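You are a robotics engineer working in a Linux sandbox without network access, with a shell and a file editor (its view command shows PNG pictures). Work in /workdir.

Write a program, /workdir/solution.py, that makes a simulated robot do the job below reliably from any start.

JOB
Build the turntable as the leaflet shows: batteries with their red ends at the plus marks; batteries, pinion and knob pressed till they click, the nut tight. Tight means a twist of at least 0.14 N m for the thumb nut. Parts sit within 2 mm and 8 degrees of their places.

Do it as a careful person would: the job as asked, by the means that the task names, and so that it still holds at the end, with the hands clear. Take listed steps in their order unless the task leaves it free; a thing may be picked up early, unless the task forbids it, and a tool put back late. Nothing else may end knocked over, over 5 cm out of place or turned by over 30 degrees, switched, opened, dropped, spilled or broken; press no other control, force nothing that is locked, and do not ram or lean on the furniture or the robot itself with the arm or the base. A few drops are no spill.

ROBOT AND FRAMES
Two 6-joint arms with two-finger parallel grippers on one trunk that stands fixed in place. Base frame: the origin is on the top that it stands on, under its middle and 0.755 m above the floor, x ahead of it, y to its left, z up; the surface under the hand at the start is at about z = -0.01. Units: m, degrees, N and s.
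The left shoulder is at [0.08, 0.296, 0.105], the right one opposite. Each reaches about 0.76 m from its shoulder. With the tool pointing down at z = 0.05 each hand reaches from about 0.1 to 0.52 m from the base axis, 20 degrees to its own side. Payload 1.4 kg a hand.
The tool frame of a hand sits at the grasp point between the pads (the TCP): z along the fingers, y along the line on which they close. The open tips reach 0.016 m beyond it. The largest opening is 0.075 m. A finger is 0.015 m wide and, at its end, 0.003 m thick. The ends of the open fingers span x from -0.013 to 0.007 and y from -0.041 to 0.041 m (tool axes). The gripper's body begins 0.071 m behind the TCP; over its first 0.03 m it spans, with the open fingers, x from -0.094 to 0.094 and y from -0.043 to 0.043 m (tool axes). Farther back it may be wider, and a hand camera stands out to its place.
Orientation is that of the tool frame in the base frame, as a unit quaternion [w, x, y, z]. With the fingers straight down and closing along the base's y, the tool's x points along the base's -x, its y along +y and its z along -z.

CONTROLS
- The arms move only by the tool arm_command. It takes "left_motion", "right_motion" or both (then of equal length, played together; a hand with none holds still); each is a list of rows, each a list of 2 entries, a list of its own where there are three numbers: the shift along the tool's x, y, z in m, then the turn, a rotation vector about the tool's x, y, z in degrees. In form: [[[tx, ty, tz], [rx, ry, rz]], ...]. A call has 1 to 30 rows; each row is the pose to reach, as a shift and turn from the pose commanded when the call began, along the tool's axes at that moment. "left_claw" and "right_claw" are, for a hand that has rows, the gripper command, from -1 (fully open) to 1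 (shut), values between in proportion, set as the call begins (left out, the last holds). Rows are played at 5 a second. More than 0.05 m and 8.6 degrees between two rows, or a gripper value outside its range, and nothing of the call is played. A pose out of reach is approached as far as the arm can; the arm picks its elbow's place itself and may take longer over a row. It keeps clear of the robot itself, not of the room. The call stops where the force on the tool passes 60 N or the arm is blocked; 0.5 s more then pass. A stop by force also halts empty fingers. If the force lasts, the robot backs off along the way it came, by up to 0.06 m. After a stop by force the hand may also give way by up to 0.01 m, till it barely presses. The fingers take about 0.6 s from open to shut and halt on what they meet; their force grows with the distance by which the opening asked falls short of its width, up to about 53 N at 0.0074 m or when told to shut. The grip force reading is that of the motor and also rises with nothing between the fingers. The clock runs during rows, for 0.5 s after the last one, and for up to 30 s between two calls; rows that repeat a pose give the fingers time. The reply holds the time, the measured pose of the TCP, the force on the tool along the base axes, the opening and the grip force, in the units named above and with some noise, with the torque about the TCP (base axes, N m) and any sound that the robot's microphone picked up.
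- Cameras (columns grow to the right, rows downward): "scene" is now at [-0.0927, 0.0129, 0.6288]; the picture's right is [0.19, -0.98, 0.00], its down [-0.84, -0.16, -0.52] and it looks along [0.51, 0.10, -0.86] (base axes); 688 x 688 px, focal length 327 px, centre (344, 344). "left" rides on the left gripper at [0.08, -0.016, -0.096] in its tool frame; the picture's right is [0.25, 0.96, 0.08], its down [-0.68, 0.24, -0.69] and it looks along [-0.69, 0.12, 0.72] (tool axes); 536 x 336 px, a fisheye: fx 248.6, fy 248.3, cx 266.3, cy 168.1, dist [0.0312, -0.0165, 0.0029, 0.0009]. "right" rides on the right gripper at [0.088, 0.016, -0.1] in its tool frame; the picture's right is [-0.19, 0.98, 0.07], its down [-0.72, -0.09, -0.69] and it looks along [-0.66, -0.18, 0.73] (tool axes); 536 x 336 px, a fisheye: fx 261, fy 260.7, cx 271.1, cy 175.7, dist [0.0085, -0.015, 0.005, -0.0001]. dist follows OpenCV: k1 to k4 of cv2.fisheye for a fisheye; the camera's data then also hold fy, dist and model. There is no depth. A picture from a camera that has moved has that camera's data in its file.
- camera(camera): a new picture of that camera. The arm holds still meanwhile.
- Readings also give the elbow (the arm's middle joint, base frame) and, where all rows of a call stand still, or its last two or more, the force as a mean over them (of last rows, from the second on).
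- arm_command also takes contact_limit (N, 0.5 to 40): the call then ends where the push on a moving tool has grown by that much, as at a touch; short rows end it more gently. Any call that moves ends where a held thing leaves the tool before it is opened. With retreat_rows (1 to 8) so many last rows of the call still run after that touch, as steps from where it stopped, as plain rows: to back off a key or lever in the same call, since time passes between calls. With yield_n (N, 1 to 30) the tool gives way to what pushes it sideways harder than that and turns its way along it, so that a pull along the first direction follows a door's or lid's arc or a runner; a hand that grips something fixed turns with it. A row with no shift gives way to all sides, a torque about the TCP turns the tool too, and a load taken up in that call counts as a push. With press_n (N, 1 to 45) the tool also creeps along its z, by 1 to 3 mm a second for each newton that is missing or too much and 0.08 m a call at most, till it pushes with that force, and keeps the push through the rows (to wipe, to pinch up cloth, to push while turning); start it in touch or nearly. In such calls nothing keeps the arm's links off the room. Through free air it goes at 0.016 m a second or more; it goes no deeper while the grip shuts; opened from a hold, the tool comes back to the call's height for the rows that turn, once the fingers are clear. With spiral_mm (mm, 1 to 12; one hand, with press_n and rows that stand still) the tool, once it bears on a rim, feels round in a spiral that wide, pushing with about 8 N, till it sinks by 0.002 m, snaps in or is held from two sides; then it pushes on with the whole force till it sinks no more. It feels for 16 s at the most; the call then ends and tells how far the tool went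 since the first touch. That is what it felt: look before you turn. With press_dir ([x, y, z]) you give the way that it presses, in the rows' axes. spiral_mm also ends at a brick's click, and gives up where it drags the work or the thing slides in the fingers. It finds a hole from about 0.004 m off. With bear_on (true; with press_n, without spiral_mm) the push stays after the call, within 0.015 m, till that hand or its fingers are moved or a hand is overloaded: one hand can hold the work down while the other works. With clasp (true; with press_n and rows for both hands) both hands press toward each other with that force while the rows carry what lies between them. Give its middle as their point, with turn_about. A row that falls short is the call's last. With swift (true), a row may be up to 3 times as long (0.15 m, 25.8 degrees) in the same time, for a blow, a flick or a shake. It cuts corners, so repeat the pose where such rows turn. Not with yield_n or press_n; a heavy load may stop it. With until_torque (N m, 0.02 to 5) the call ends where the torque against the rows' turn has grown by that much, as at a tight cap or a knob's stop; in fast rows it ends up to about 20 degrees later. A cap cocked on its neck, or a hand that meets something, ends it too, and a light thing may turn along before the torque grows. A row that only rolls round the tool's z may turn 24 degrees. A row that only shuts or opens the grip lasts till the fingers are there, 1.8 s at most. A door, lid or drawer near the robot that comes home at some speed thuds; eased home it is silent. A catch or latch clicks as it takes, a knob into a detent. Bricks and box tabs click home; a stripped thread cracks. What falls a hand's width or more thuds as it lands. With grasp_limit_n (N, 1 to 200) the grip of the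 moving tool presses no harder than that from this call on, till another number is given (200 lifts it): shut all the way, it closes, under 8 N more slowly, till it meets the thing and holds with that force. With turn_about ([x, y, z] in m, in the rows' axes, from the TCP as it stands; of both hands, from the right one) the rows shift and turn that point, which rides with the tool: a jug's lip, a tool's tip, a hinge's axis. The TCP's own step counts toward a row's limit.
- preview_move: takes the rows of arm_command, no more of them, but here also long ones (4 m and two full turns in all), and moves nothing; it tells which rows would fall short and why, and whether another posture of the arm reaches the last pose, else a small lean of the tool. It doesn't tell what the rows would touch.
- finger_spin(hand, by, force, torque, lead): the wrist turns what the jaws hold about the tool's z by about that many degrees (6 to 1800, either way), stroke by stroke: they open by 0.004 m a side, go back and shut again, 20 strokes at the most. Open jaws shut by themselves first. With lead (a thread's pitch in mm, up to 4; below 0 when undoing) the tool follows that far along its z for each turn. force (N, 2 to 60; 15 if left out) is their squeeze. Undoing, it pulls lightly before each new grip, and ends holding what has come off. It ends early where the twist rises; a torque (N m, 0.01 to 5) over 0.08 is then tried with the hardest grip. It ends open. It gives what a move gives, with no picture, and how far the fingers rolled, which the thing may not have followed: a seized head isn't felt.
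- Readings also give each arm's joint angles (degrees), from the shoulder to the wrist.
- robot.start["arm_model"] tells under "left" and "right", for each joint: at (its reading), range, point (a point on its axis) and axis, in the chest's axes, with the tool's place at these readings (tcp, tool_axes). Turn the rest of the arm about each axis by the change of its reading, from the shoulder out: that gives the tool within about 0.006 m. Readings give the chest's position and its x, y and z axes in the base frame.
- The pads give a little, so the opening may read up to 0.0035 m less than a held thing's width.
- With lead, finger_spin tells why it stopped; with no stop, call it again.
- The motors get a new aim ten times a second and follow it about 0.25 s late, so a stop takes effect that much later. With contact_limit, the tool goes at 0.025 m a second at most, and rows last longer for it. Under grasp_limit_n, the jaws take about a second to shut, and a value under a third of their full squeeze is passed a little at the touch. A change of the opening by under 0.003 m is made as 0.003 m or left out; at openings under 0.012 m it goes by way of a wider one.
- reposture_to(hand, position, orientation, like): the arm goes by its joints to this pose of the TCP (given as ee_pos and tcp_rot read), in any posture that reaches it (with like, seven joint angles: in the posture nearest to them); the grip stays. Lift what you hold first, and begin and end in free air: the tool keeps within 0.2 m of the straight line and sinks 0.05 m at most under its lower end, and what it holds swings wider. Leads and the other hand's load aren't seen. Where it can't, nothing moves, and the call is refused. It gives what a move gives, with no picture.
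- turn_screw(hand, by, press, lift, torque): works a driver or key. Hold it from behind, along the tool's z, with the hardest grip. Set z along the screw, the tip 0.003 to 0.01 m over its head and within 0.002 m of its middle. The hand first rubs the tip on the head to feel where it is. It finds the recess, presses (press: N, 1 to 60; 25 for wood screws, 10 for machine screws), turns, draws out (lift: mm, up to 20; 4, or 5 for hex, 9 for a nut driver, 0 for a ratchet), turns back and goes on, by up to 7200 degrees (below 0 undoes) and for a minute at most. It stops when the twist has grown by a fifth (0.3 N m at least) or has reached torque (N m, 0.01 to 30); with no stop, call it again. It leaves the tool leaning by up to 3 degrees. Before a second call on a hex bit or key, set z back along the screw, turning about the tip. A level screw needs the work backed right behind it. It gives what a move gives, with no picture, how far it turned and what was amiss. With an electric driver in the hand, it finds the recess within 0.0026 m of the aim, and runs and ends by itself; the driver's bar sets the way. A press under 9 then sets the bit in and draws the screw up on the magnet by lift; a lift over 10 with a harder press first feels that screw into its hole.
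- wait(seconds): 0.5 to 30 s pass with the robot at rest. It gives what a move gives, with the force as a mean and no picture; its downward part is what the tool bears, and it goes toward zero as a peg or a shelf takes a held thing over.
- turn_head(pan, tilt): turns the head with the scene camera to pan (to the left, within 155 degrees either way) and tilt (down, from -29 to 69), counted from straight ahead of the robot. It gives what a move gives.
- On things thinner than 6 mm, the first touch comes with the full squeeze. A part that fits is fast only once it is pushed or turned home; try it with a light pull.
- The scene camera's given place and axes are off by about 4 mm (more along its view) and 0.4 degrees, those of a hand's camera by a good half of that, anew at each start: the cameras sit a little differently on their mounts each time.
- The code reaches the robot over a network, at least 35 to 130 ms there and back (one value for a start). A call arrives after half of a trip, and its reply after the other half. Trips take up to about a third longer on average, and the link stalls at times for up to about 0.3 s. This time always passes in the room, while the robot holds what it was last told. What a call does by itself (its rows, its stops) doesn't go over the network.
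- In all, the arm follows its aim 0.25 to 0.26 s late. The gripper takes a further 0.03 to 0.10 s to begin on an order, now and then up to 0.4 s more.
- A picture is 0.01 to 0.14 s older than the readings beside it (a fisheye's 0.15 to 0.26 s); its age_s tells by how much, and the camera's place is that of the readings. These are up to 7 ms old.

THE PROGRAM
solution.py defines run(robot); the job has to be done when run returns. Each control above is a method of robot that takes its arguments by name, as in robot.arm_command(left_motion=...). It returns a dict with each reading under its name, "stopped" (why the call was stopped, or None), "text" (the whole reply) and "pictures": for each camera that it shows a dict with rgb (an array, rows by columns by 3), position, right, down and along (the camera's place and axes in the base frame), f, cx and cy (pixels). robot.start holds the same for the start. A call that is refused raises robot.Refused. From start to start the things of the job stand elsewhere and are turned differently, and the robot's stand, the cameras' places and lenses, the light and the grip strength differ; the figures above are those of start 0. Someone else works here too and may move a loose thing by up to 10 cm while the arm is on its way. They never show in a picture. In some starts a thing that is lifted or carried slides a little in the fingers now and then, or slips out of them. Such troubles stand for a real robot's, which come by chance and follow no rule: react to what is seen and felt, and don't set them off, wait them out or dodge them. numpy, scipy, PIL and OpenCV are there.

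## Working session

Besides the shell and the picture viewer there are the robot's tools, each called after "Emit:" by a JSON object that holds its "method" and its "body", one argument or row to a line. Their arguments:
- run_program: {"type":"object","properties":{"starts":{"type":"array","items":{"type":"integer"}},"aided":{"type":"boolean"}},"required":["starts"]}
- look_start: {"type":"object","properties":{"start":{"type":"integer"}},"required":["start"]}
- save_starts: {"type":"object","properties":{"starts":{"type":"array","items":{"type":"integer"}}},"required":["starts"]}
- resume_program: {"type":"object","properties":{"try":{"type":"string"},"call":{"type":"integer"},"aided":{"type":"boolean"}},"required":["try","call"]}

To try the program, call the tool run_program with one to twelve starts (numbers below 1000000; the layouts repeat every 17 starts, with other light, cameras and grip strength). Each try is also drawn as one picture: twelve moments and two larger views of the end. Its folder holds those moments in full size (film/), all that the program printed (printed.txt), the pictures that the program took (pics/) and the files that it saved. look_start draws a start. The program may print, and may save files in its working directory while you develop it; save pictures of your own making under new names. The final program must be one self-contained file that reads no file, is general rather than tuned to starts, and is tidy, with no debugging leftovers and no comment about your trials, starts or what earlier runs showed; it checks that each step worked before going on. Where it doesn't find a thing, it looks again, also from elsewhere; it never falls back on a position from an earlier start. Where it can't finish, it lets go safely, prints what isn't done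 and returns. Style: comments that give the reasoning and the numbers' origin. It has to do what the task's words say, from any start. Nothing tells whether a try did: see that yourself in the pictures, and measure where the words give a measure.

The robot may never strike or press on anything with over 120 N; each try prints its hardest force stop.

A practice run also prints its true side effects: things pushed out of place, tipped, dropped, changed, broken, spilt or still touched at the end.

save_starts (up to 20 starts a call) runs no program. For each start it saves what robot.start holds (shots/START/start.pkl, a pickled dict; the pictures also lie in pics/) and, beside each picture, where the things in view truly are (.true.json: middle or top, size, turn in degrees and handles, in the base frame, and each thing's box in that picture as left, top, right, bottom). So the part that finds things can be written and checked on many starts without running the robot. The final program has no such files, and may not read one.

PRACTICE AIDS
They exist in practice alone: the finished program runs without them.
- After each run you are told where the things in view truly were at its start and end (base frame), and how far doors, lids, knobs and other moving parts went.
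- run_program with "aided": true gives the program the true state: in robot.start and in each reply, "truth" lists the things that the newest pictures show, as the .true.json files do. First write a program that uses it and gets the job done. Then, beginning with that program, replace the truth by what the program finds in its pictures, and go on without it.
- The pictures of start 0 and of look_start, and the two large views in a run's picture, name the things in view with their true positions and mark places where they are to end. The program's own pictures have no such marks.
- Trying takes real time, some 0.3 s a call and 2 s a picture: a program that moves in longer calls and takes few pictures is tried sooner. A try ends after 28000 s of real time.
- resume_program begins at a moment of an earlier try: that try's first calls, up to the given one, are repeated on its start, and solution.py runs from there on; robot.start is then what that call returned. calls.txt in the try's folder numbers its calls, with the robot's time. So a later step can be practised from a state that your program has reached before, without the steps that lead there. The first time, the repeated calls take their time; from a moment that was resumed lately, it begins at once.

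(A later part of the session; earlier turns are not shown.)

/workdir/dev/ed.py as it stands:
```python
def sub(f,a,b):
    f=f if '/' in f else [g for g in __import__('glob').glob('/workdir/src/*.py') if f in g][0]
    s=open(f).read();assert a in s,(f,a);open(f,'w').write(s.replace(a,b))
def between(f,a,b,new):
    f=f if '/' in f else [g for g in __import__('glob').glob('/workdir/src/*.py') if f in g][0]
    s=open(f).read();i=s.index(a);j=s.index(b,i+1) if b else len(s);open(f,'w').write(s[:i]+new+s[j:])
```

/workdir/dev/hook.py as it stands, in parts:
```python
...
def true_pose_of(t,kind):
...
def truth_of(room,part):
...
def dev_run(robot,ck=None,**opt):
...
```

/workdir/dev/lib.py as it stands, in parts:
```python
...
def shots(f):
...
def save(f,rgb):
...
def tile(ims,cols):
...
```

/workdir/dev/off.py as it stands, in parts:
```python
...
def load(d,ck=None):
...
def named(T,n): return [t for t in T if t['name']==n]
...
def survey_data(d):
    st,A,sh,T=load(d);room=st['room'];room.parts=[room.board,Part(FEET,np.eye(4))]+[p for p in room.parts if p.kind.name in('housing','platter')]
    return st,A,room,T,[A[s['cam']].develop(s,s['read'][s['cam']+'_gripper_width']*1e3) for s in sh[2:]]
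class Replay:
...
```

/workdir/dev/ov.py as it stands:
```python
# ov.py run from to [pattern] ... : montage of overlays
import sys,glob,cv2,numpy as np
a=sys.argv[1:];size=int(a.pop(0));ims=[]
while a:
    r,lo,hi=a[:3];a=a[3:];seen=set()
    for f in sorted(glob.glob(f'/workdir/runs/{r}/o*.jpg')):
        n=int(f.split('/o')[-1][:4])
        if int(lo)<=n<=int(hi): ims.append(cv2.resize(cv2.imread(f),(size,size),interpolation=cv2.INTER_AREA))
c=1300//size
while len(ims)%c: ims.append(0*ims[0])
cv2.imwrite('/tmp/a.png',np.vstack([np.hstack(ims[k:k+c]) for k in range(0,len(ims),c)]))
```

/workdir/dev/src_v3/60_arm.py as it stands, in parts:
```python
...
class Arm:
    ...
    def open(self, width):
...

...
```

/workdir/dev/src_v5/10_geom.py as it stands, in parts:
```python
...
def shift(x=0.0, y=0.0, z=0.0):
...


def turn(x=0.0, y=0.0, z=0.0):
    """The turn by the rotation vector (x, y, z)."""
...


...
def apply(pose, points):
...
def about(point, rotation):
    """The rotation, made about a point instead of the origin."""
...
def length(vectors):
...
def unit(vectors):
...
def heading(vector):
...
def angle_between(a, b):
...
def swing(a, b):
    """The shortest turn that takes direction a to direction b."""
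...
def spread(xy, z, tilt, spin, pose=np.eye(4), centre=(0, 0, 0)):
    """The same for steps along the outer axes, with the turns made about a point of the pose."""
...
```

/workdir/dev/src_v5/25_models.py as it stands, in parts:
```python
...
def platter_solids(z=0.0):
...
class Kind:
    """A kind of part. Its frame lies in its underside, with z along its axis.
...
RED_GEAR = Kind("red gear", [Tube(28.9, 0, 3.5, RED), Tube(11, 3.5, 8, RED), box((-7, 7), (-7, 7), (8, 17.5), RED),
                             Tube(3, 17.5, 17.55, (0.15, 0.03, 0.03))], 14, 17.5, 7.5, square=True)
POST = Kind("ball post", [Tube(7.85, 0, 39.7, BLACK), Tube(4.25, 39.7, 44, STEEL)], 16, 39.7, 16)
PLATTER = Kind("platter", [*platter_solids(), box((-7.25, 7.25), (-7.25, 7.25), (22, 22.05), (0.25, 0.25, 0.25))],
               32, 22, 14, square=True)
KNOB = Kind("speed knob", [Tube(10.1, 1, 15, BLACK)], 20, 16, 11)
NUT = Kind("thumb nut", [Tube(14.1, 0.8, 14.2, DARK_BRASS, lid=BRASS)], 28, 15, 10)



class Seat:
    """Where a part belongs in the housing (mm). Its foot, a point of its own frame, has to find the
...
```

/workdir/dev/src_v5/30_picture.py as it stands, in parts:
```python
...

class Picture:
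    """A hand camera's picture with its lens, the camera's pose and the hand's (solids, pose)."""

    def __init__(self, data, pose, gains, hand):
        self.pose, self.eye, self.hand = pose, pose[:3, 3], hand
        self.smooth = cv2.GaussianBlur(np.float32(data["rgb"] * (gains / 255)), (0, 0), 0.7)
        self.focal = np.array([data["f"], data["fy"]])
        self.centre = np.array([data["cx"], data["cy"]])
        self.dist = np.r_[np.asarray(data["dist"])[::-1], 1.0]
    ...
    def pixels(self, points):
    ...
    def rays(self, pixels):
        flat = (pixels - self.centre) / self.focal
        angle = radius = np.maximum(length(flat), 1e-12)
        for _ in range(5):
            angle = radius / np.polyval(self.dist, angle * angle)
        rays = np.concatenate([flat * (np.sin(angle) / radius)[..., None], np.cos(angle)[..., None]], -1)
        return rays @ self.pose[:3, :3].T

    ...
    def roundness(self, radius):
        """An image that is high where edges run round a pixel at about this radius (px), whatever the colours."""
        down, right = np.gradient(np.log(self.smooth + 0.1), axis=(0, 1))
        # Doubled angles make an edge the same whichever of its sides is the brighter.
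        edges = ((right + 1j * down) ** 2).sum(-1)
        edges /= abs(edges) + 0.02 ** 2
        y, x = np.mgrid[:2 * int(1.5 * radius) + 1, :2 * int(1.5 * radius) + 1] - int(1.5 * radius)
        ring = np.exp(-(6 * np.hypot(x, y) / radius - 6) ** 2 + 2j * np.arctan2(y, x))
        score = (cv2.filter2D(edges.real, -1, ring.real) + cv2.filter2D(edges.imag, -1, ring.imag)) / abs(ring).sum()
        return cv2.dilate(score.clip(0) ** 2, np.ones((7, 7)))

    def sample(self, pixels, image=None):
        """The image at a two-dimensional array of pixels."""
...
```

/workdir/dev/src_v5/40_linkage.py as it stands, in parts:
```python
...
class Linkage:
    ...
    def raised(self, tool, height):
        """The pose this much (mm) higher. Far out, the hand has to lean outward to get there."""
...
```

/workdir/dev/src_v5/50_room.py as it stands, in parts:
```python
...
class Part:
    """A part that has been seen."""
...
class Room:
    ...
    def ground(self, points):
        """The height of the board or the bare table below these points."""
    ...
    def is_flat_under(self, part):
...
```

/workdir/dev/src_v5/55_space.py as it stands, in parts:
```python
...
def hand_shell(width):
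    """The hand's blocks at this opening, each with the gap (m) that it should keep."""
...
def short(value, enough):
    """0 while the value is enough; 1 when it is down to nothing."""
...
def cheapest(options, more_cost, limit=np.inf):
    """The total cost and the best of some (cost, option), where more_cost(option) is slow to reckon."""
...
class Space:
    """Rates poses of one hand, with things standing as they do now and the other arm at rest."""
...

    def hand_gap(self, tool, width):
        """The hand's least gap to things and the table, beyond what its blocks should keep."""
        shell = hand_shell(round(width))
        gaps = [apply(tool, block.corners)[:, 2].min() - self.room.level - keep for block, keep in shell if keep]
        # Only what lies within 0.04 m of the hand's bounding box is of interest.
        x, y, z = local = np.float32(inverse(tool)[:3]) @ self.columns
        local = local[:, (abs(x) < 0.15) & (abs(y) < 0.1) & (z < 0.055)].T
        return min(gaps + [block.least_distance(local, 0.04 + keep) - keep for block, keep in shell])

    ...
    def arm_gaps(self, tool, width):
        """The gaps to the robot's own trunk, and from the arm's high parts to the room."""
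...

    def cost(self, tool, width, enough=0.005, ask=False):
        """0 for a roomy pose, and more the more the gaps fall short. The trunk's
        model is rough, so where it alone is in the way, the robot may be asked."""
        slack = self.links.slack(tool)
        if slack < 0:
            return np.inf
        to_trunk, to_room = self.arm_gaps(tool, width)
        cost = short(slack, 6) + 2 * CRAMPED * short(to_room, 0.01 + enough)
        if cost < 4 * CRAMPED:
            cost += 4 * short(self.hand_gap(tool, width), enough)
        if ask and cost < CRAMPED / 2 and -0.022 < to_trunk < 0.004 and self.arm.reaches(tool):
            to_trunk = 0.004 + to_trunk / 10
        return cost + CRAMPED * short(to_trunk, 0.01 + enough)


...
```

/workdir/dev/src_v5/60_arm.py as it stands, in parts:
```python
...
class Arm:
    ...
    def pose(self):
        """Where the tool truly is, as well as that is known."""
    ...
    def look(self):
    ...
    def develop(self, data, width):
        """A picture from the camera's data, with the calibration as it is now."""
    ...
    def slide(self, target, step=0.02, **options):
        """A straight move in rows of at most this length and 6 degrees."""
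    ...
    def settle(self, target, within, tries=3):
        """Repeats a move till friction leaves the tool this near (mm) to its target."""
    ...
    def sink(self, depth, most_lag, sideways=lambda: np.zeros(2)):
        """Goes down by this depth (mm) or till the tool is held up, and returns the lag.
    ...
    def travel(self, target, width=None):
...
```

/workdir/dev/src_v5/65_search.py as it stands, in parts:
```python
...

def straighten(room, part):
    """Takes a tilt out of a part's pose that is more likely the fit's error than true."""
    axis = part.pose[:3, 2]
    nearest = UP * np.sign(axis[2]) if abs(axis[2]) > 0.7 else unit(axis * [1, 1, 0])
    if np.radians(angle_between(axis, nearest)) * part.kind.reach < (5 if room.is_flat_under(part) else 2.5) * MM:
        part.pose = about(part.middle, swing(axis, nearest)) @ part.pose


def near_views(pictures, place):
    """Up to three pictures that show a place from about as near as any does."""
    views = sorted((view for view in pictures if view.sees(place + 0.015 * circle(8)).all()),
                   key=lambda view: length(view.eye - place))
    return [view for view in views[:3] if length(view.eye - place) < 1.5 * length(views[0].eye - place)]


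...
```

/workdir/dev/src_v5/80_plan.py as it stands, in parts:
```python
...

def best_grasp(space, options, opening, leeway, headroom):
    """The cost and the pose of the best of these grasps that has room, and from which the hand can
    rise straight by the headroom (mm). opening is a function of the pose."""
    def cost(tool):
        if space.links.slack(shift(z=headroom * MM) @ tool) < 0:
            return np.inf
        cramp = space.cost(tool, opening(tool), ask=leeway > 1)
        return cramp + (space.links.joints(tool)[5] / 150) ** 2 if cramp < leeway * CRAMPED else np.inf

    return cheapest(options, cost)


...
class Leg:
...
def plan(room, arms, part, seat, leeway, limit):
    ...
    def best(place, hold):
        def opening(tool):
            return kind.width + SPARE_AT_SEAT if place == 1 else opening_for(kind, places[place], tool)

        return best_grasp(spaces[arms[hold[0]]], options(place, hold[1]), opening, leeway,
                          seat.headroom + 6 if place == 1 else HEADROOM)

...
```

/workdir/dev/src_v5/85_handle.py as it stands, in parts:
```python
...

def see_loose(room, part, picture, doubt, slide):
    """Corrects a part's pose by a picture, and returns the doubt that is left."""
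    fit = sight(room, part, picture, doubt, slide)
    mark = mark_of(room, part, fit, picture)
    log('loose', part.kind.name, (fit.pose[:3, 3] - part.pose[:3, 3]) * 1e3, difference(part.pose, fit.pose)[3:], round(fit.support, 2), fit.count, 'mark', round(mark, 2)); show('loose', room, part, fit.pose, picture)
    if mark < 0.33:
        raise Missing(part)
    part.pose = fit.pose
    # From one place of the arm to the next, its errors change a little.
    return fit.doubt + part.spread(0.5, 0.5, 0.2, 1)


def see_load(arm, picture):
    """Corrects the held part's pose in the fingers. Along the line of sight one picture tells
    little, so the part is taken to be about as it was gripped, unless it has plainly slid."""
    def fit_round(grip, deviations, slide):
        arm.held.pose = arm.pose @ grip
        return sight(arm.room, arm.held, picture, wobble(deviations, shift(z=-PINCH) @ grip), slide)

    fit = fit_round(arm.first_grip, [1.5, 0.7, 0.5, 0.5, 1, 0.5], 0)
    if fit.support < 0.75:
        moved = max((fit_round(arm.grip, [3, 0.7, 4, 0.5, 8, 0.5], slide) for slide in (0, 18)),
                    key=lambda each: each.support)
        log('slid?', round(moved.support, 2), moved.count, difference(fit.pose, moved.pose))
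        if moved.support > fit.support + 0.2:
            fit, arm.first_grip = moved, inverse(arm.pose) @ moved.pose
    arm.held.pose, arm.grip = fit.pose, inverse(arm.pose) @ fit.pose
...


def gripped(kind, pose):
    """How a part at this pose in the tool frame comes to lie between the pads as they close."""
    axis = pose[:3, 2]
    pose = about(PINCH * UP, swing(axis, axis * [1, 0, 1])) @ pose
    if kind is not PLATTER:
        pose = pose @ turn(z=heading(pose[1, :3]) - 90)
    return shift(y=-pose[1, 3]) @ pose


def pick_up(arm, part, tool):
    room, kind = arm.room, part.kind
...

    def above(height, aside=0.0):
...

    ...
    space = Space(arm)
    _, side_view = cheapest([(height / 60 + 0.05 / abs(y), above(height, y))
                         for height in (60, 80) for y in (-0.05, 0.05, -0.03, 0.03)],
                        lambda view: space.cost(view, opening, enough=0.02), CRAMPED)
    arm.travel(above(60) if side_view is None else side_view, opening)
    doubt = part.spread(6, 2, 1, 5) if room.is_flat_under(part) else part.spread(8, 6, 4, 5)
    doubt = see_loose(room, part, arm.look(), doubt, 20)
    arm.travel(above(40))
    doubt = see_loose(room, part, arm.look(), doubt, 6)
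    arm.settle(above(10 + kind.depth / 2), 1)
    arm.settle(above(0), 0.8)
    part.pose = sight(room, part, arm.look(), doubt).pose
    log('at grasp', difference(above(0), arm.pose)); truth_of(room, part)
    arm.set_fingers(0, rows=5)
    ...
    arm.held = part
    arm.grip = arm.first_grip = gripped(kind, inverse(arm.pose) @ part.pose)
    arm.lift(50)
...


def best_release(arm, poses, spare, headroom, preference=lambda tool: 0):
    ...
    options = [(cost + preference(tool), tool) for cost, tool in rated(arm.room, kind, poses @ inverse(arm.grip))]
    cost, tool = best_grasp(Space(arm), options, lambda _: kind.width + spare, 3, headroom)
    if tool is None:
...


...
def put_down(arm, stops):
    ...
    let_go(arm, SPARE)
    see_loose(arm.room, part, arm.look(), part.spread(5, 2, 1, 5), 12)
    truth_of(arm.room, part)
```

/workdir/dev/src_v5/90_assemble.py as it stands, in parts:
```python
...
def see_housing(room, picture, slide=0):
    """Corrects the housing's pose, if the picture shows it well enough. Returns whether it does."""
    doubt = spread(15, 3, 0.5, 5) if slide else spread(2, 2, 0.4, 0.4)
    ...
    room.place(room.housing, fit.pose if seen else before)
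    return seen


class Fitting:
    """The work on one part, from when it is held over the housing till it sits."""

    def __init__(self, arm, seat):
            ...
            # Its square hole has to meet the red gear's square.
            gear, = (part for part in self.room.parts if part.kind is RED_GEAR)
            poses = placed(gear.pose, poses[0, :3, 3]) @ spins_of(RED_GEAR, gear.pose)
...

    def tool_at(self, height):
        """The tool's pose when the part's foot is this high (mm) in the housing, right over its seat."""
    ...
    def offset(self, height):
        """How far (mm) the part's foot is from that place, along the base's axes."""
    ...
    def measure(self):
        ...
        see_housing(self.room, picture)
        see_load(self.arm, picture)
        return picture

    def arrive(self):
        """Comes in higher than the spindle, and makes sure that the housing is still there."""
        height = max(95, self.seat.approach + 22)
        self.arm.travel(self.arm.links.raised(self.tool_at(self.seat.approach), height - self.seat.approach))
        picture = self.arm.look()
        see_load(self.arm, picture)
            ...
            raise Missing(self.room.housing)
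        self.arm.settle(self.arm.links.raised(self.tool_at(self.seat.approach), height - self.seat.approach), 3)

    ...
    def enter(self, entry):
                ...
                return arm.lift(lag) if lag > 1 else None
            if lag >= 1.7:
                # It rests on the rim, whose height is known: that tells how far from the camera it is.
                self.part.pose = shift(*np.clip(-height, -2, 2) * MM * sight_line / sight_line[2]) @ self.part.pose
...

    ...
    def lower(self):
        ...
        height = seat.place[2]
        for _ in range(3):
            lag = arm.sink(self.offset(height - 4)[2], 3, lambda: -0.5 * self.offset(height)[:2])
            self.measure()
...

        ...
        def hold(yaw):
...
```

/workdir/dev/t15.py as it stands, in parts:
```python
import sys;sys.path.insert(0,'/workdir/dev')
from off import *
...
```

```bash
cd /workdir && for s in 1 3 5; do echo == $s; grep -A1 "^at grasp" runs/035_start$s/log.txt | grep -v '^--' | sed 's/  */ /g;s/\[ /[/g' | awk 'NR%2{a=$0;next}{sub(/.*belief-true/,"");sub(/foot.*/,"");print a,$0}' ; done; python dev/sm.py 035_start1 035_start5
```

```text
== 1
at grasp [-0.66 0.03 -0.63 -0.22 0.18 -0.39]  [-0.6 -1.5 -2.8] 
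at grasp [0.39 0.08 0.26 0.15 0.03 -0.49]  [0.4 -2.5 2.2] 
at grasp [-0.9 -0.25 0.4 -0.09 0.22 0.09]  [-1.4 -1.3 -2.3] 
at grasp [-0.06 -0.34 0.34 0.04 -0.16 -0.55]  [0.7 -2.4 2.1] 
at grasp [-0.37 -1.14 0.93 -0.11 0.02 -0.25]  [-0.2 -2.5 -1.2] 
at grasp [-0.88 -0.86 0.8 0.22 -0.02 0.08]  [0. -2.1 3. ] 
at grasp [0.39 -0.16 0.21 0.44 -0.07 0.03]  [0.4 -2.3 4.4] 
at grasp [0.24 -0.63 -1.06 0.17 0.13 0.03]  [2.4 -1.5 -0.3] 
at grasp [-0.61 -0.21 0.31 0.16 -0.11 0.03]  [-1. 0.1 1.5] 
at grasp [-2.32 0.27 -1.43 0.28 -0.57 -0.34]  [-2.3 3. -0.4] 
at grasp [-0.13 -1.67 1.99 0.2 -0.02 -0.12]  [-1.2 2.2 -1. ] 
at grasp [-0.15 -1.28 1.29 0.35 -0.03 0.15]  [-1.5 2.2 -0.9] 
at grasp [-1.08 -0.47 1.51 -0.18 -0.07 0.18]  [-2.7 2.2 -0.5] 
at grasp [0.75 -0.17 1.66 -0.11 0.23 -0.04]  [-0.3 0.1 -1.2] 
at grasp [-0.06 0.01 1.06 0.25 0.34 0.05]  [-0.9 0.7 -1.1] 
at grasp [0.12 0.19 0.62 0.08 -0.17 -0.11]  [-0.8 2.2 -2.5] 
at grasp [-0.2 0.85 1.88 0.34 0.4 -0.16]  [-3.1 2.5 0.7] 
at grasp [-0.05 -0.47 -0.03 -0.26 0.09 -0.08]  [-0.9 -0.3 -2. ] 
at grasp [-1. -0.68 -1.87 0.32 -0.17 0.39]  [0.7 -2.1 3.5] 
at grasp [-0.67 -1.38 0.59 0.13 -0.04 0.14]  [0.7 -1.6 4.1] 
at grasp [0.74 -1.19 2.62 0.32 0.35 0.37]  [-0.1 -1.6 3.8] 
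== 3
at grasp [-0.02 -0.16 0.66 0.09 -0.28 -0.14]  [0.2 -0.9 0.4] 
at grasp [-0.14 -0.46 0.14 0.24 -0.43 -0.65]  [1.6 -2.8 2.7] 
at grasp [0.12 -0.25 -1.13 0.07 -0.01 0.14]  [0.7 -1. 1.2] 
at grasp [0.72 0.32 0.85 -0.14 -0.42 0.62]  [-0.6 0.2 -1.8] 
at grasp [-0.47 0.18 0.28 -0.01 -0.14 0.39]  [0.2 -1.7 3.6] 
at grasp [0.66 0.09 0.6 -0.4 0.21 0.08]  [-1.1 2.5 -0.8] 
at grasp [0.21 -0.39 2.32 -0.02 -0.02 0.04]  [2. -3.2 0.9] 
at grasp [0.15 -0.14 1.48 0.19 -0.21 -0.22]  [2. -2.6 -0.7] 
at grasp [0.6 -0.17 1.32 -0.01 -0.04 0.17]  [1.9 -2.3 0.9] 
at grasp [0.32 -0.39 1.02 -0.14 -0.17 -0.03]  [1.1 -3.8 1.6] 
at grasp [0.68 0.07 1.26 0.02 0.06 -0.19]  [1.8 -3.2 0.5] 
== 5
at grasp [-0.14 -0.31 -0.84 0.08 -0.34 -0.08]  [0.1 0.8 -0.5] 
at grasp [1.3 -0.6 -1.36 0.21 -0. 0.69]  [-0.1 -0.5 -0.7] 
at grasp [0.24 0.71 -1.03 0.03 -1.35 0.53]  [1. -2.1 -2.8] 
at grasp [0.21 -0.84 0.56 0.16 -0.56 -0.18]  [0.4 0. 1.9] 
at grasp [0.23 0.72 0.54 0.15 0.35 -0.14]  [0.3 0.4 -1.9] 
at grasp [0.08 -0.45 0.53 0.02 0. -0.02]  [1.5 -0.1 0.7] 
at grasp [0.92 -0.01 0.5 0.02 0.4 0.24]  [1.4 -0.6 -0.6] 
at grasp [0.04 -0.22 -1.08 0.14 -0.2 0.16]  [-0.5 1.5 -0.2] 
at grasp [0.79 0.2 -1.03 -0.15 -0.45 0.1 ]  [0.3 2.7 -1.4] 
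at grasp [0.21 -0.06 -0.54 -0.02 -0.1 0.16]  [0.1 2.2 -1.9] 
at grasp [-0.83 0.45 -0.5 0.12 0.21 0.28]  [-0.2 2.7 -1.1] 
at grasp [-0.85 0.74 -0.52 0.17 0.13 0.26]  [0.1 2.6 -1. ] 
at grasp [-0.76 0.7 0.39 0.44 0.08 0.22]  [0.1 2.9 -1.9] 
at grasp [-0.09 0.32 0.79 0.33 0.05 0.02]  [0.6 1.5 -1.4] 
at grasp [0.29 -0.61 1.26 -0.31 -0.05 0.15]  [-0.5 -2.6 -1.7] 
at grasp [0.24 -1.65 1.83 0.25 0.36 0.89]  [0.6 0.6 2.3] 
at grasp [-0.26 -0.76 0.77 0.05 0.41 -0.77]  [-0.1 0. 2.6] 
at grasp [0.42 -0.43 0.37 0.1 0.11 0.37]  [-0.6 -1.1 2.9] 
at grasp [0.27 -0.34 0.13 0.09 0.15 0.18]  [-0.2 -0.4 2.7] 
at grasp [0.15 -0.72 0.85 0.24 0.33 0.31]  [-0.9 -0.2 2.6] 
== 035_start1
motor 0 0.51; motor 1 0.6;
battery #141 m.88 m.52 rel0.1 down-0.8 m.88 load0.53
battery #168 m.84 m.72 rel3.2 P1 low5.3 <snap F13.7> SEAT1.1/0.9 load0.63 hous0.79
battery #203 m.88 m.9 rel0.1 down-0.9 m.87 load0.68
battery #229 m.77 m.7 rel1.7 P2 low6.0 <snap F8.7> SEAT1.0/0.93 load0.60 hous0.77
battery #268 m.84 m.79 rel0.6 down2.8 m.61 load0.74
battery #293 m.9 m.9 rel1.9 P1 low5.7 <snap F14.2> SEAT0.7/0.53 load0.57 hous0.76
motor #332 m.77 m.57 rel0.8 P1 low-0.7 SEAT-0.5/0.96 load0.73 hous0.68
pinion #365 m.52 m.37 rel0.0 P2 low0.4 <snap F23.1> SEAT-0.3/0.61 load0.22 hous0.76
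blue gear #405 m.54 m.61 rel0.0 P1 low1.5 SEAT1.7/0.68 load0.62 hous0.71
yellow gear #436 m.64 m.7 rel0.0 P2 low0.2 SEAT-0.3/0.71 load0.63 hous0.71
red gear #476 m.7 m.63 TROUBLE the red gear isn't where it was
red gear #499 m.66 m.62 TROUBLE the red gear isn't where it was
red gear #522 m.68 m.64 rel0.0 P1 low29.1 low21.5 low1.4 SEAT-1.1/0.7 load0.49 hous0.73
ball post #571 m.78 m.71 rel0.2 P1 low-0.7 SEAT0.0/0.85 load0.38 hous0.68
ball post #608 m.72 m.79 rel0.0 P1 low0.3 SEAT0.9/0.78 load0.43 hous0.61
ball post #642 m.85 m.76 rel0.0 P1 low-0.6 SEAT0.2/0.91 load0.64 hous0.64
ball post #680 m.83 m.8 rel0.0 P1 low-0.1 SEAT-0.6/0.88 load0.46 hous0.68
platter #718 m.84 m.82 rel0.0 down8.4 m.77 load0.70
platter #742 m.79 m.78 rel0.0 TROUBLE the housing isn't where it was rel0.0 down10.9 m.34 load0.77 hous0.00
platter #864 m.83 m.82 rel0.0 TROUBLE the housing isn't where it was rel0.0 down12.0 m.44 load0.76 hous0.00
platter #972 m.81 m.79 rel0.0 TROUBLE the housing isn't where it was Traceback (most recent call last): Traceback (most recent call last): load0.74 hous0.00
CHECKPOINT platter 972 t 1160.8 cpu 227 22:53:16
== 035_start5
yellow gear 0 0.53; yellow gear 1 0.63;
battery #137 m.9 m.9 rel3.3 P1 low5.7 <snap F4.9> SEAT1.3/0.92 load0.65 hous0.78
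battery #171 m.85 m.49 rel0.5 P1 low3.4 <snap F3.7> SEAT1.2/0.91 load0.73 hous0.80
battery #208 m.75 m.52 rel0.1 down2.6 m.82 load0.57
battery #232 m.91 m.83 rel1.0 P1 low5.1 <snap F11.6> SEAT0.5/0.53 load0.59 hous0.78
motor #269 m.57 m.44 rel0.0 down1.8 m.37 load0.44
motor #303 m.69 m.44 rel1.5 P2 low3.2 low3.3 low3.4 SEAT0.6/0.92 load0.64 hous0.74
pinion #349 m.75 m.55 rel0.0 P1 low-0.3 <snap F25.7> SEAT0.2/0.7 load0.44 hous0.73
blue gear #387 m.85 m.75 rel0.0 P1 low1.6 SEAT1.6/0.83 load0.58 hous0.74
yellow gear #417 m.49 m.63 rel0.0 P1 low-0.7 SEAT-0.5/0.79 load0.69 hous0.75
red gear #450 m.61 m.61 rel0.0 P1 low29.2 low29.2 low-1.0 SEAT-1.8/0.78 load0.58 hous0.75
ball post #494 m.87 m.7 rel0.1 P1 low0.6 SEAT0.5/0.77 load0.47 hous0.69
ball post #528 m.76 m.69 rel0.0 P1 low1.3 SEAT0.8/0.72 load0.60 hous0.69
ball post #561 m.83 m.67 rel0.0 P1 low-0.6 SEAT0.1/0.86 load0.35 hous0.71
ball post #594 m.81 m.83 rel0.0 P1 low0.8 SEAT-0.4/0.84 load0.57 hous0.70
platter #630 m.69 m.67 rel0.4 down10.2 m.65 load0.64
platter #654 m.78 m.66 rel0.0 TROUBLE the housing isn't where it was rel0.0 down12.3 m.49 load0.73 hous0.00
platter #756 m.8 m.62 rel0.0 TROUBLE the housing isn't where it was rel0.0 down12.0 m.46 load0.71 hous0.00
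platter #804 m.8 m.77 rel0.0 TROUBLE the housing isn't where it was rel0.0 down12.0 m.42 load0.67 hous0.00
platter #906 m.77 m.77 rel0.0 TROUBLE the housing isn't where it was rel0.0 down11.6 m.49 load0.66 hous0.00
platter #1009 m.81 m.77 rel0.0 TROUBLE the housing isn't where it was Traceback (most recent call last): Traceback (most recent call last): load0.67 hous0.00
CHECKPOINT platter 1009 t 1630.4 cpu 432 23:04:09
```

```bash
cd /workdir && cat > /tmp/e.py <<'E'
import sys;sys.path.insert(0,'/workdir/dev')
from ed import *
sub('25_','14, 17.5, 7.5, square=True)','14, 17.5, 6.5, square=True)')
sub('25_','28, 15, 10)\n\n\n\n','28, 15, 10)\n\n\n')
# clearance also with the fingers shut on the part
sub('55_','''    def hand_gap(self, tool, width):
        """The hand's least gap to things and the table, beyond what its blocks should keep."""
        shell = hand_shell(round(width))
''','''    def hand_gap(self, tool, *widths):
        """The hand's least gap to things and the table at these openings, beyond what its blocks should keep."""
        shell = [entry for width in widths for entry in hand_shell(round(width))]
''')
sub('55_','def cost(self, tool, width, enough=0.005, ask=False):','def cost(self, tool, *widths, enough=0.005, ask=False):')
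sub('55_','''        to_trunk, to_room = self.arm_gaps(tool, width)
''','''        to_trunk, to_room = self.arm_gaps(tool, max(widths))
''')
sub('55_','''            cost += 4 * short(self.hand_gap(tool, width), enough)
''','''            cost += short(self.hand_gap(tool, *widths), (enough, 0.012)) @ (4, 0.5)
''')
sub('80_','def best_grasp(space, options, opening, leeway, headroom):','def best_grasp(space, kind, options, opening, leeway, headroom):')
sub('80_','space.cost(tool, opening(tool), ask=leeway > 1)','space.cost(tool, kind.width - 2, opening(tool), ask=leeway > 1)')
sub('80_','best_grasp(spaces[arms[hold[0]]], options','best_grasp(spaces[arms[hold[0]]], kind, options')
sub('85_','best_grasp(Space(arm), options','best_grasp(Space(arm), kind, options')
sub('85_','mark < 0.33','mark < 0.27')
sub('85_','[1.5, 0.7, 0.5, 0.5, 1, 0.5]','[1.5, 0.7, 1, 0.5, 1, 0.5]')
sub('85_','''    arm.settle(above(0), 0.8)
''','''    # A last correction sideways would let the hand sag, so the way ends going down.
    for height in (4, 0):
        arm.slide(above(height))
''')
sub('85_','''    _, side_view = cheapest([(height / 60 + 0.05 / abs(y), above(height, y))
                         for height in (60, 80) for y in (-0.05, 0.05, -0.03, 0.03)],
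                        lambda view: space.cost(view, opening, enough=0.02), CRAMPED)
''','''    _, side_view = cheapest([(height / 60 + 0.05 / abs(y), above(height, y))
                             for height in (60, 80) for y in (-0.05, 0.05, -0.03, 0.03)],
                            lambda view: space.cost(view, opening, enough=0.02), CRAMPED)
''')
sub('85_','''    doubt = part.spread(6, 2, 1, 5) if room.is_flat_under(part) else part.spread(8, 6, 4, 5)
    doubt = see_loose(room, part, arm.look(), doubt, 20)
''','''    doubt = see_loose(room, part, arm.look(), 20)
''')
sub('85_','see_loose(room, part, arm.look(), doubt, 6)','see_loose(room, part, arm.look(), 6, doubt)')
sub('85_','see_loose(arm.room, part, arm.look(), part.spread(5, 2, 1, 5), 12)','see_loose(arm.room, part, arm.look(), 12)')
sub('85_','''def see_loose(room, part, picture, doubt, slide):
    """Corrects a part's pose by a picture, and returns the doubt that is left."""
''','''def see_loose(room, part, picture, slide, doubt=None):
    """Corrects a part's pose by a picture, and returns the doubt that is left."""
    if doubt is None:
        doubt = part.spread(6, 2, 1, 5) if room.is_flat_under(part) else part.spread(8, 6, 4, 5)
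''')
between('65_','def straighten','def near_views','''def lay_to_rest(room, part):
    """Takes a tilt and a height out of a part's pose that are more likely the fit's error than true."""
    axis, flat = part.pose[:3, 2], room.is_flat_under(part)
    nearest = UP * np.sign(axis[2]) if abs(axis[2]) > 0.7 else unit(axis * [1, 1, 0])
    if np.radians(angle_between(axis, nearest)) * part.kind.reach < (5 if flat else 2.5) * MM:
        part.pose = about(part.middle, swing(axis, nearest)) @ part.pose
    sunk = room.ground(part.middle) - apply(part.pose, part.kind.skin)[:, 2].min()
    part.pose = shift(z=flat * max(0, sunk - 1 * MM)) @ part.pose


''')
sub('75_','straighten(room, part)','lay_to_rest(room, part)')
sub('90_','''    """Corrects the housing's pose, if the picture shows it well enough. Returns whether it does."""''','''    """Corrects the housing's pose, if the picture shows it well enough. Returns False if it should and doesn't."""''')
sub('90_','''    return seen
''','''    return seen or fit.count <= 40
''')
sub('90_','''        height = max(95, self.seat.approach + 22)
        self.arm.travel(self.arm.links.raised(self.tool_at(self.seat.approach), height - self.seat.approach))
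''','''        def high_above():
            return self.arm.links.raised(self.tool_at(self.seat.approach), max(95 - self.seat.approach, 22))

        self.arm.travel(high_above())
''')
sub('90_','self.arm.settle(self.arm.links.raised(self.tool_at(self.seat.approach), height - self.seat.approach), 3)','self.arm.settle(high_above(), 3)')
sub('90_','            if lag >= 1.7:\n','            if lag >= 1.7 and height < 4:\n')
sub('90_','for _ in range(3):\n            lag = arm.sink(self.offset(height - 4)','for _ in range(5):\n            lag = arm.sink(self.offset(height - 4)')
E
python /tmp/e.py; grep -n "\.cost(" src/*.py; cat > solution.py <<'E'
import sys;sys.path.insert(0,'/workdir/dev');import lib
def run(robot): lib.dev_run(robot,'035_start1/ck742.pkl',troubles=0)
E
```

```text
src/70_calibrate.py:63:    views = [view for view in views if space.cost(view, OPEN, enough=0.035) < 1]
src/75_survey.py:57:        _, view = cheapest(options, lambda view: 2 * space.cost(view, OPEN, enough=0.025), 2 * CRAMPED)
src/80_plan.py:70:        cramp = space.cost(tool, kind.width - 2, opening(tool), ask=leeway > 1)
src/85_handle.py:59:                            lambda view: space.cost(view, opening, enough=0.02), CRAMPED)
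src/90_assemble.py:169:        yaws = [links.yaw(hold(yaw)) for yaw in range(0, 360, 6) if space.cost(hold(yaw), 40) < 3]
```

Emit:
{"method": "resume_program", "body": {
  "try": "035_start1",
  "call": 742,
  "aided": true
}}

```text
start 1: the program ran to its end; ended at 1162 s after 84 calls; force stops 0; side effects: spin plate is still touched; picture: runs/036_start1/film.png
truly, at the start (base frame, m): motor middle [0.222, -0.169, 0.017], turned -23.0 degrees; blue gear middle [0.302, 0.289, 0.008], turned 42.0 degrees; yellow gear middle [0.295, 0.52, 0.008], turned 59.0 degrees; red gear middle [0.312, 0.416, 0.01], turned 83.0 degrees; ball post middle [0.241, 0.299, 0.024], turned -21.0 degrees; ball post middle [0.234, 0.343, 0.024], turned 42.0 degrees; ball post middle [0.211, 0.423, 0.024], turned -79.0 degrees; ball post middle [0.16, 0.507, 0.015], turned 77.0 degrees; platter middle [0.431, -0.347, 0.012], turned 42.0 degrees; pinion middle [0.35, -0.031, -0.002], turned 134.0 degrees; battery middle [0.303, -0.424, 0.008], turned 150.0 degrees; battery middle [0.207, -0.356, 0.008], turned -78.0 degrees; battery middle [0.377, -0.17, 0.008], turned -55.0 degrees; thumb nut middle [0.284, -0.314, 0.009], turned 37.0 degrees; speed knob middle [0.247, -0.445, 0.009], turned -131.0 degrees; turntable housing middle [0.33, 0.136, 0.044], turned -90.0 degrees
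truly, at the end (base frame, m): ball post middle [0.396, 0.198, 0.03], turned -64.0 degrees; ball post middle [0.396, 0.074, 0.03], turned -6.0 degrees; ball post middle [0.263, 0.075, 0.03], turned -160.0 degrees; ball post middle [0.264, 0.199, 0.03], turned -10.0 degrees; platter middle [0.331, 0.135, 0.074], turned -180.0 degrees; battery middle [0.252, 0.137, 0.018], turned -90.0 degrees; battery middle [0.304, 0.137, 0.019], turned -91.0 degrees; thumb nut middle [0.284, -0.314, 0.009], turned 37.0 degrees; speed knob middle [0.247, -0.445, 0.009], turned -131.0 degrees; turntable housing middle [0.33, 0.137, 0.044], turned -91.0 degrees; blue backdrop board middle [0.38, 0.093, 0.002], turned -90.0 degrees; turntable leaflet middle [0.455, 0.456, 0.134], turned -90.0 degrees
Trying again, as the platter doesn't find its seat.
ended Halt('troubles')
```

```bash
cd /workdir && grep -A1 "^PECK\|^release" runs/036_start1/log.txt | grep -v '^--\|#' | sed 's/  */ /g;s/\[ /[/g' | cut -c1-150; grep "SEAT red" -A1 runs/035_start1/log.txt; ls runs/036_start1/o*.jpg | head -12 | tr '\n' ' '; python dev/ov.py 430 036_start1 752 775
```

```text
release 0.2 [-33.43 19.8 92.16 68.45 -0.49 -16.97]
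way 1 16
PECK hover [1.16 0.85 3.14]
PECK [0. 0.] [-0.37 0.24 -6.44] 0.0 [0. -1. -0.3]
TRUTH platter [0.329, 0.136, 0.091] -180.0 1 belief-true [0.4 -0.1 0.4] foot in housing [-0.99 -1.01 76. ]
PECK hover [0.44 -0.17 4.77]
PECK [0. 0.] [-0.02 0.03 -0.14] 2.4 [0.1 -1.2 2.9]
TRUTH platter [0.33, 0.136, 0.074] -180.0 1 belief-true [0.1 -0.2 0.7] foot in housing [0.01 -1. 61. ]
PECK [0. -0.25] [0.13 -0.15 -0.19] 2.3 [1.8 -0.4 3.9]
TRUTH platter [0.33, 0.136, 0.074] -180.0 1 belief-true [0.3 -0.5 0.6] foot in housing [0.01 -1. 61. ]
PECK [0.25 -0.25] [0.47 -0.38 -0.22] 2.3 [2.7 -0.4 6.5]
TRUTH platter [0.33, 0.135, 0.074] -180.0 1 belief-true [0.6 0.4 0.3] foot in housing [0.01 -2. 61. ]
PECK [-0.5 0.25] [-0.75 0.51 -0.1 ] 2.5 [3.5 -1.3 6.2]
TRUTH platter [0.329, 0.136, 0.074] -180.0 1 belief-true [0.3 -0.1 0.7] foot in housing [-0.99 -1.01 60. ]
PECK [0.5 0.5] [0.48 0.21 -0.19] 2.4 [1.1 -0.6 3.9]
TRUTH platter [0.33, 0.136, 0.074] -180.0 1 belief-true [0.7 -0.2 0.4] foot in housing [0.01 -1. 61. ]
PECK [-0.5 -0.75] [0.15 -0.42 -0.2 ] 2.3 [2. -0.4 3.7]
TRUTH platter [0.33, 0.135, 0.074] -180.0 1 belief-true [0.1 0. 0.4] foot in housing [0.01 -2. 60. ]
PECK [-0.75 -0.75] [-0.45 -1.11 -0.21] 2.4 [1.2 -0.4 4. ]
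TRUTH platter [0.329, 0.135, 0.074] -180.0 1 belief-true [0.4 -0.1 0.6] foot in housing [-0.99 -2.01 61. ]
PECK [0.25 1. ] [0.17 0.93 -0.21] 2.4 [4. -1.9 3.9]
TRUTH platter [0.33, 0.137, 0.074] -180.0 0 belief-true [0.2 -0.4 0.6] foot in housing [0. 0. 61.]
PECK [1. -0.5] [1.14 -0.6 -0.25] 2.4 [3.8 -1.7 5.3]
TRUTH platter [0.331, 0.135, 0.074] -180.0 1 belief-true [0.3 0.2 0.4] foot in housing [1.01 -1.99 60. ]
PECK [-1. -0.25] [-0.68 0.26 -0.12] 2.4 [2.8 -0.5 4.4]
TRUTH platter [0.329, 0.136, 0.074] -180.0 1 belief-true [0.3 -0.5 0.7] foot in housing [-0.99 -1.01 60. ]
PECK [1. 0.75] [0.67 0.31 -0.17] 2.4 [3.4 -1.3 4. ]
TRUTH platter [0.33, 0.136, 0.074] -180.0 1 belief-true [0.7 -0.2 0.2] foot in housing [0.01 -1. 61. ]
PECK [-1. -0.5] [-0.33 -0.55 -0.16] 2.3 [2.4 -1.4 4.4]
TRUTH platter [0.329, 0.135, 0.074] -180.0 0 belief-true [0.5 -0.2 0.5] foot in housing [-0.99 -2.01 61. ]
PECK [0.5 -1.25] [0.09 -0.73 -0.23] 2.4 [2.7 -1.6 4.5]
TRUTH platter [0.33, 0.135, 0.074] -180.0 1 belief-true [0. -0.3 0.5] foot in housing [0.01 -2. 60. ]
PECK [1.25 0.75] [1.07 0.27 -0.22] 2.4 [2.2 -1. 5.1]
TRUTH platter [0.331, 0.136, 0.074] -180.0 1 belief-true [0.1 -0.5 0.3] foot in housing [1.01 -0.99 60. ]
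PECK [-1.5 -0.25] [-1.2 0.1 -0.1] 2.4 [2.6 -2.1 6. ]
TRUTH platter [0.329, 0.136, 0.074] -180.0 1 belief-true [-0.4 -0.6 0.6] foot in housing [-0.99 -1.01 60. ]
PECK [0.5 -1.5] [0.69 -1.95 -0.21] 2.3 [2.3 -0.4 3.9]
TRUTH platter [0.331, 0.134, 0.074] -180.0 0 belief-true [-0.5 -0.5 0.8] foot in housing [1.02 -2.99 61. ]
PECK [-0.25 1.5 ] [-0.44 0.96 -0.11] 2.4 [2.4 -1.5 5.9]
TRUTH platter [0.329, 0.137, 0.074] -180.0 1 belief-true [0.5 -0.9 0.3] foot in housing [-1. -0.01 60. ]
PECK [1. 1.25] [0.77 1.66 -0.13] 2.3 [2.3 -1.2 5.8]
TRUTH platter [0.331, 0.137, 0.074] -180.0 1 belief-true [-0.2 -0.3 0.5] foot in housing [1. 0.01 61. ]
PECK [-1.5 -0.75] [-0.72 -1.13 -0.21] 2.4 [2.1 -1.3 5.6]
TRUTH platter [0.329, 0.135, 0.074] -180.0 1 belief-true [0.4 -0.6 0.2] foot in housing [-0.99 -2.01 61. ]
PECK [1.5 -0.75] [1.73 -1.18 -0.2 ] 2.4 [1.6 -1. 4.2]
TRUTH platter [0.331, 0.135, 0.074] -180.0 0 belief-true [0.4 -0.7 0.5] foot in housing [1.01 -1.99 62. ]
SEAT red gear [ 0.16 -0.15 -1.05] [ 0.14 -1.23 -0.05] 0.7 141
TRUTH red gear [0.33, 0.137, 0.054] -30.0 0 belief-true [-0.1 -1.7  0.2] foot in housing [ 0.  0. 45.]
runs/036_start1/o0745_loose_platter.jpg runs/036_start1/o0747_loose_platter.jpg runs/036_start1/o0755_load_platter.jpg runs/036_start1/o0757_load_platter.jpg runs/036_start1/o0760_load_platter.jpg runs/036_start1/o0764_load_platter.jpg runs/036_start1/o0766_load_platter.jpg runs/036_start1/o0769_load_platter.jpg runs/036_start1/o0772_load_platter.jpg runs/036_start1/o0775_load_platter.jpg runs/036_start1/o0778_load_platter.jpg runs/036_start1/o0781_load_platter.jpg 
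```

View /tmp/a.png

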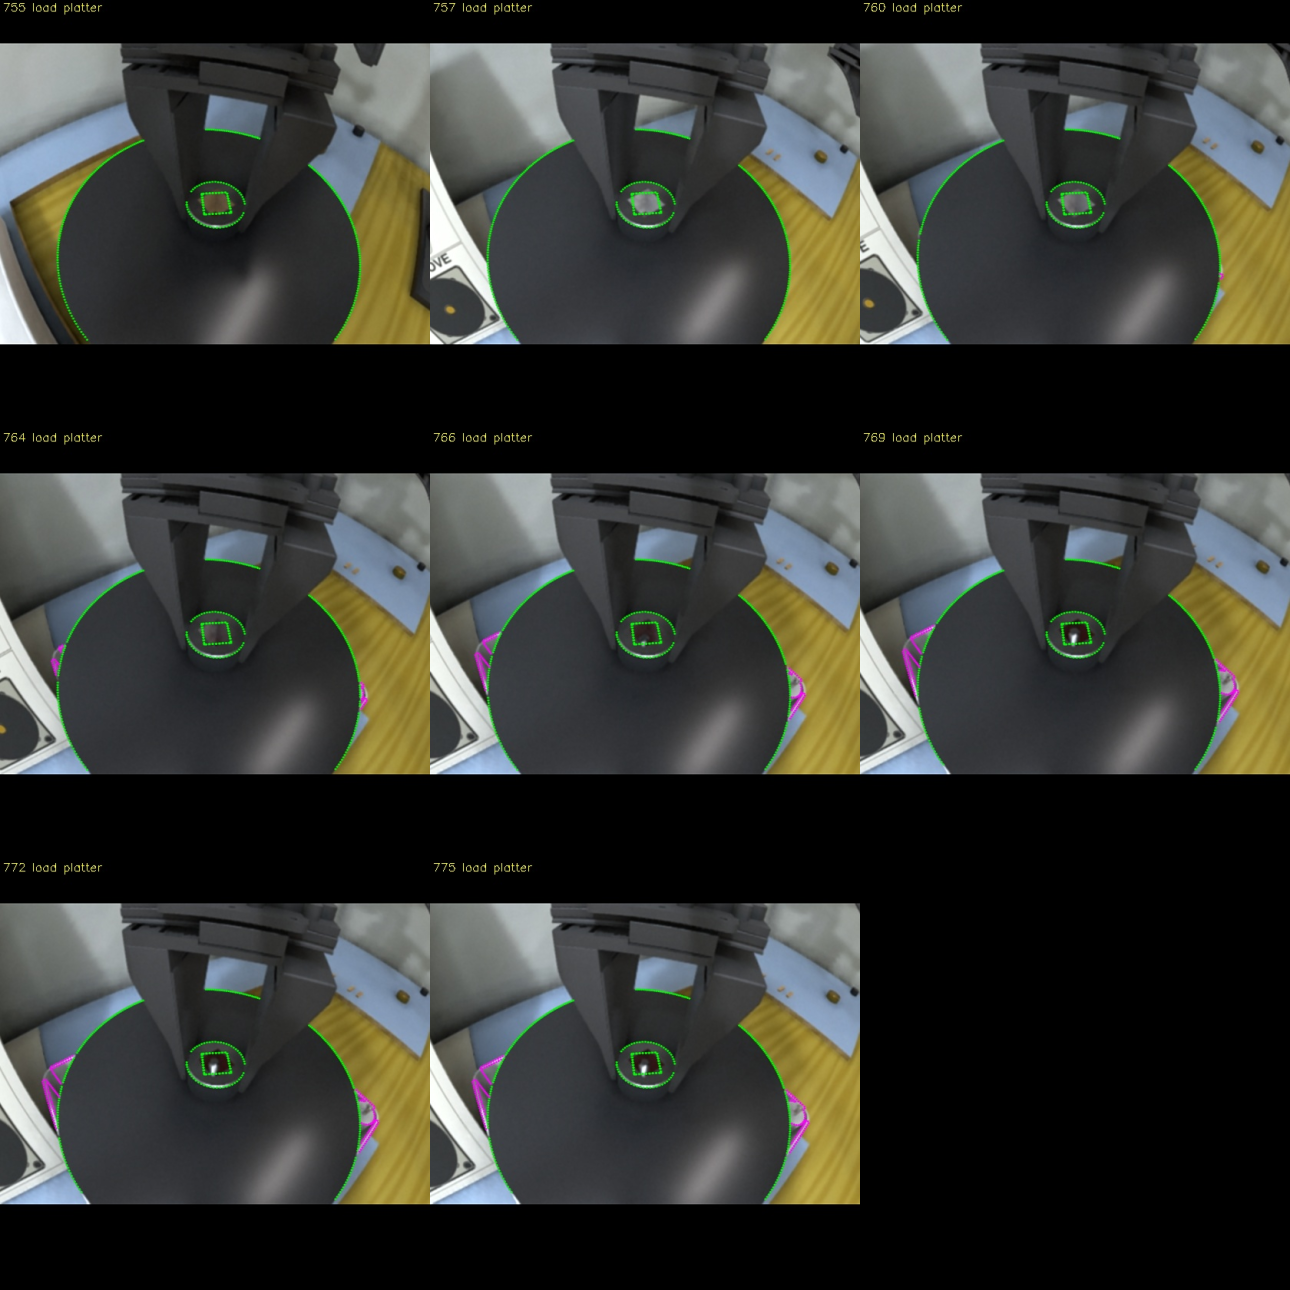

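```bash
cd /workdir && cat > dev/t16.py <<'E'
import sys;sys.path.insert(0,'/workdir/dev')
from off import *
job=pickle.load(open('runs/035_start1/ck742.pkl','rb'));room=job.room;A={a.side:a for a in job.arms}
sh=shots('runs/036_start1/shots.pk');ims=[]
for s in sh:
    if s['n'] in (747,752,755,757,760,769):
        pic=A[s['cam']].develop(s,s['read'][s['cam']+'_gripper_width']*1e3)
        t=named(s['truth'],'platter')[0];pose=true_pose_of(t,PLATTER)
        p=Part(PLATTER,pose);f=Fit(pic,platter_solids(),pose,spread(3,3,1,.01,pose),[pic.hand]);pose=f.pose
        g=np.mgrid[-20:20:.1,-20:20:.1];P=np.stack([g[1],-g[0],0*g[0]+22],-1)*MM
        im=pic.sample(pic.pixels(apply(pose,P)));im=(np.clip(im,0,1)**.6*255).astype(np.uint8);cv2.putText(im,f"{s['n']} yaw {t['yaw']}",(3,14),0,.5,(255,255,0),1);ims.append(im)
save('/tmp/a.png',tile(ims,3))
print([s['n'] for s in sh][:8])
E
python dev/t16.py
```

```text
[745, 747, 752, 755, 757, 760, 764, 766]
```

View /tmp/a.png

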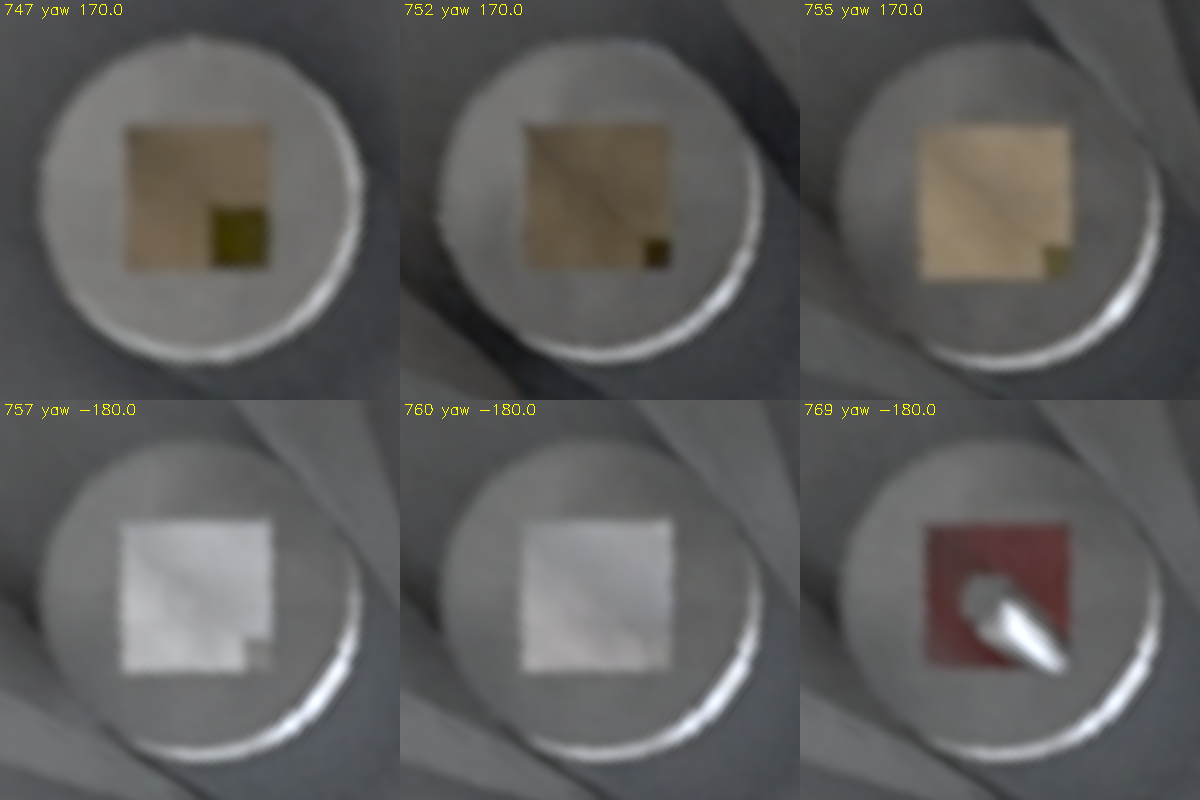

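```bash
cd /workdir && cat > /tmp/e.py <<'E'
import sys;sys.path.insert(0,'/workdir/dev')
from ed import *
between('25_','PLATTER = Kind','KNOB = Kind','PLATTER = Kind("platter", platter_solids(), 32, 22, 14)\n')
sub('85_','''    if kind is not PLATTER:
        pose = pose @ turn(z=heading(pose[1, :3]) - 90)
''','''    pose = pose @ turn(z=heading(pose[1, :3]) - 90)
''')
sub('85_','def gripped(kind, pose):','def gripped(pose):')
sub('85_','gripped(kind, inverse','gripped(inverse')
sub('30_','''        down, right = np.gradient(np.log(self.smooth + 0.1), axis=(0, 1))
        # Doubled angles make an edge the same whichever of its sides is the brighter.
        edges = ((right + 1j * down) ** 2).sum(-1)
        edges /=''','''        edges = edge_field(self.smooth)
        edges /=''')
sub('30_','''class Picture:''','''def edge_field(image):
    """Slopes as squared complex numbers: with its angle doubled, an edge is the same whichever side is brighter."""
    down, right = np.gradient(np.log(image + 0.1), axis=(0, 1))
    return ((right + 1j * down) ** 2).sum(-1)


class Picture:''')
sub('90_','''class Fitting:''','''def see_hole(arm, picture):
    """Turns the held platter's frame to its square hole. The hole mirrors what is below it, so only the
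    edges' directions are used: with their angles taken four times, all of a square's sides agree."""
    patch = np.mgrid[-11:11:0.25, -11:11:0.25, PLATTER.top:PLATTER.top + 1].T[0] * MM
    edges = edge_field(picture.sample(picture.pixels(apply(arm.held.pose, patch))))[length(patch[..., :2]) < 11 * MM]
    spin = turn(z=np.angle((edges ** 2 / (abs(edges) + 1e-9)).sum(), deg=True) / 4)
    log('hole', heading(spin[:3, 0]), abs((edges ** 2 / (abs(edges) + 1e-9)).sum()) / abs(edges).sum(), heading((arm.held.pose @ spin)[:3, 0]) % 90); truth_of(arm.room, arm.held)
    arm.grip, arm.first_grip = arm.grip @ spin, arm.first_grip @ spin


class Fitting:''')
sub('90_','''            gear, = (part for part''','''            see_hole(arm, arm.look())
            gear, = (part for part''')
sub('90_','''        see_load(self.arm, picture)
        if not (see_h''','''        see_load(self.arm, picture)
        if self.seat.kind is PLATTER:
            see_hole(self.arm, picture)
        if not (see_h''')
E
python /tmp/e.py; echo ok
```

```text
ok
```

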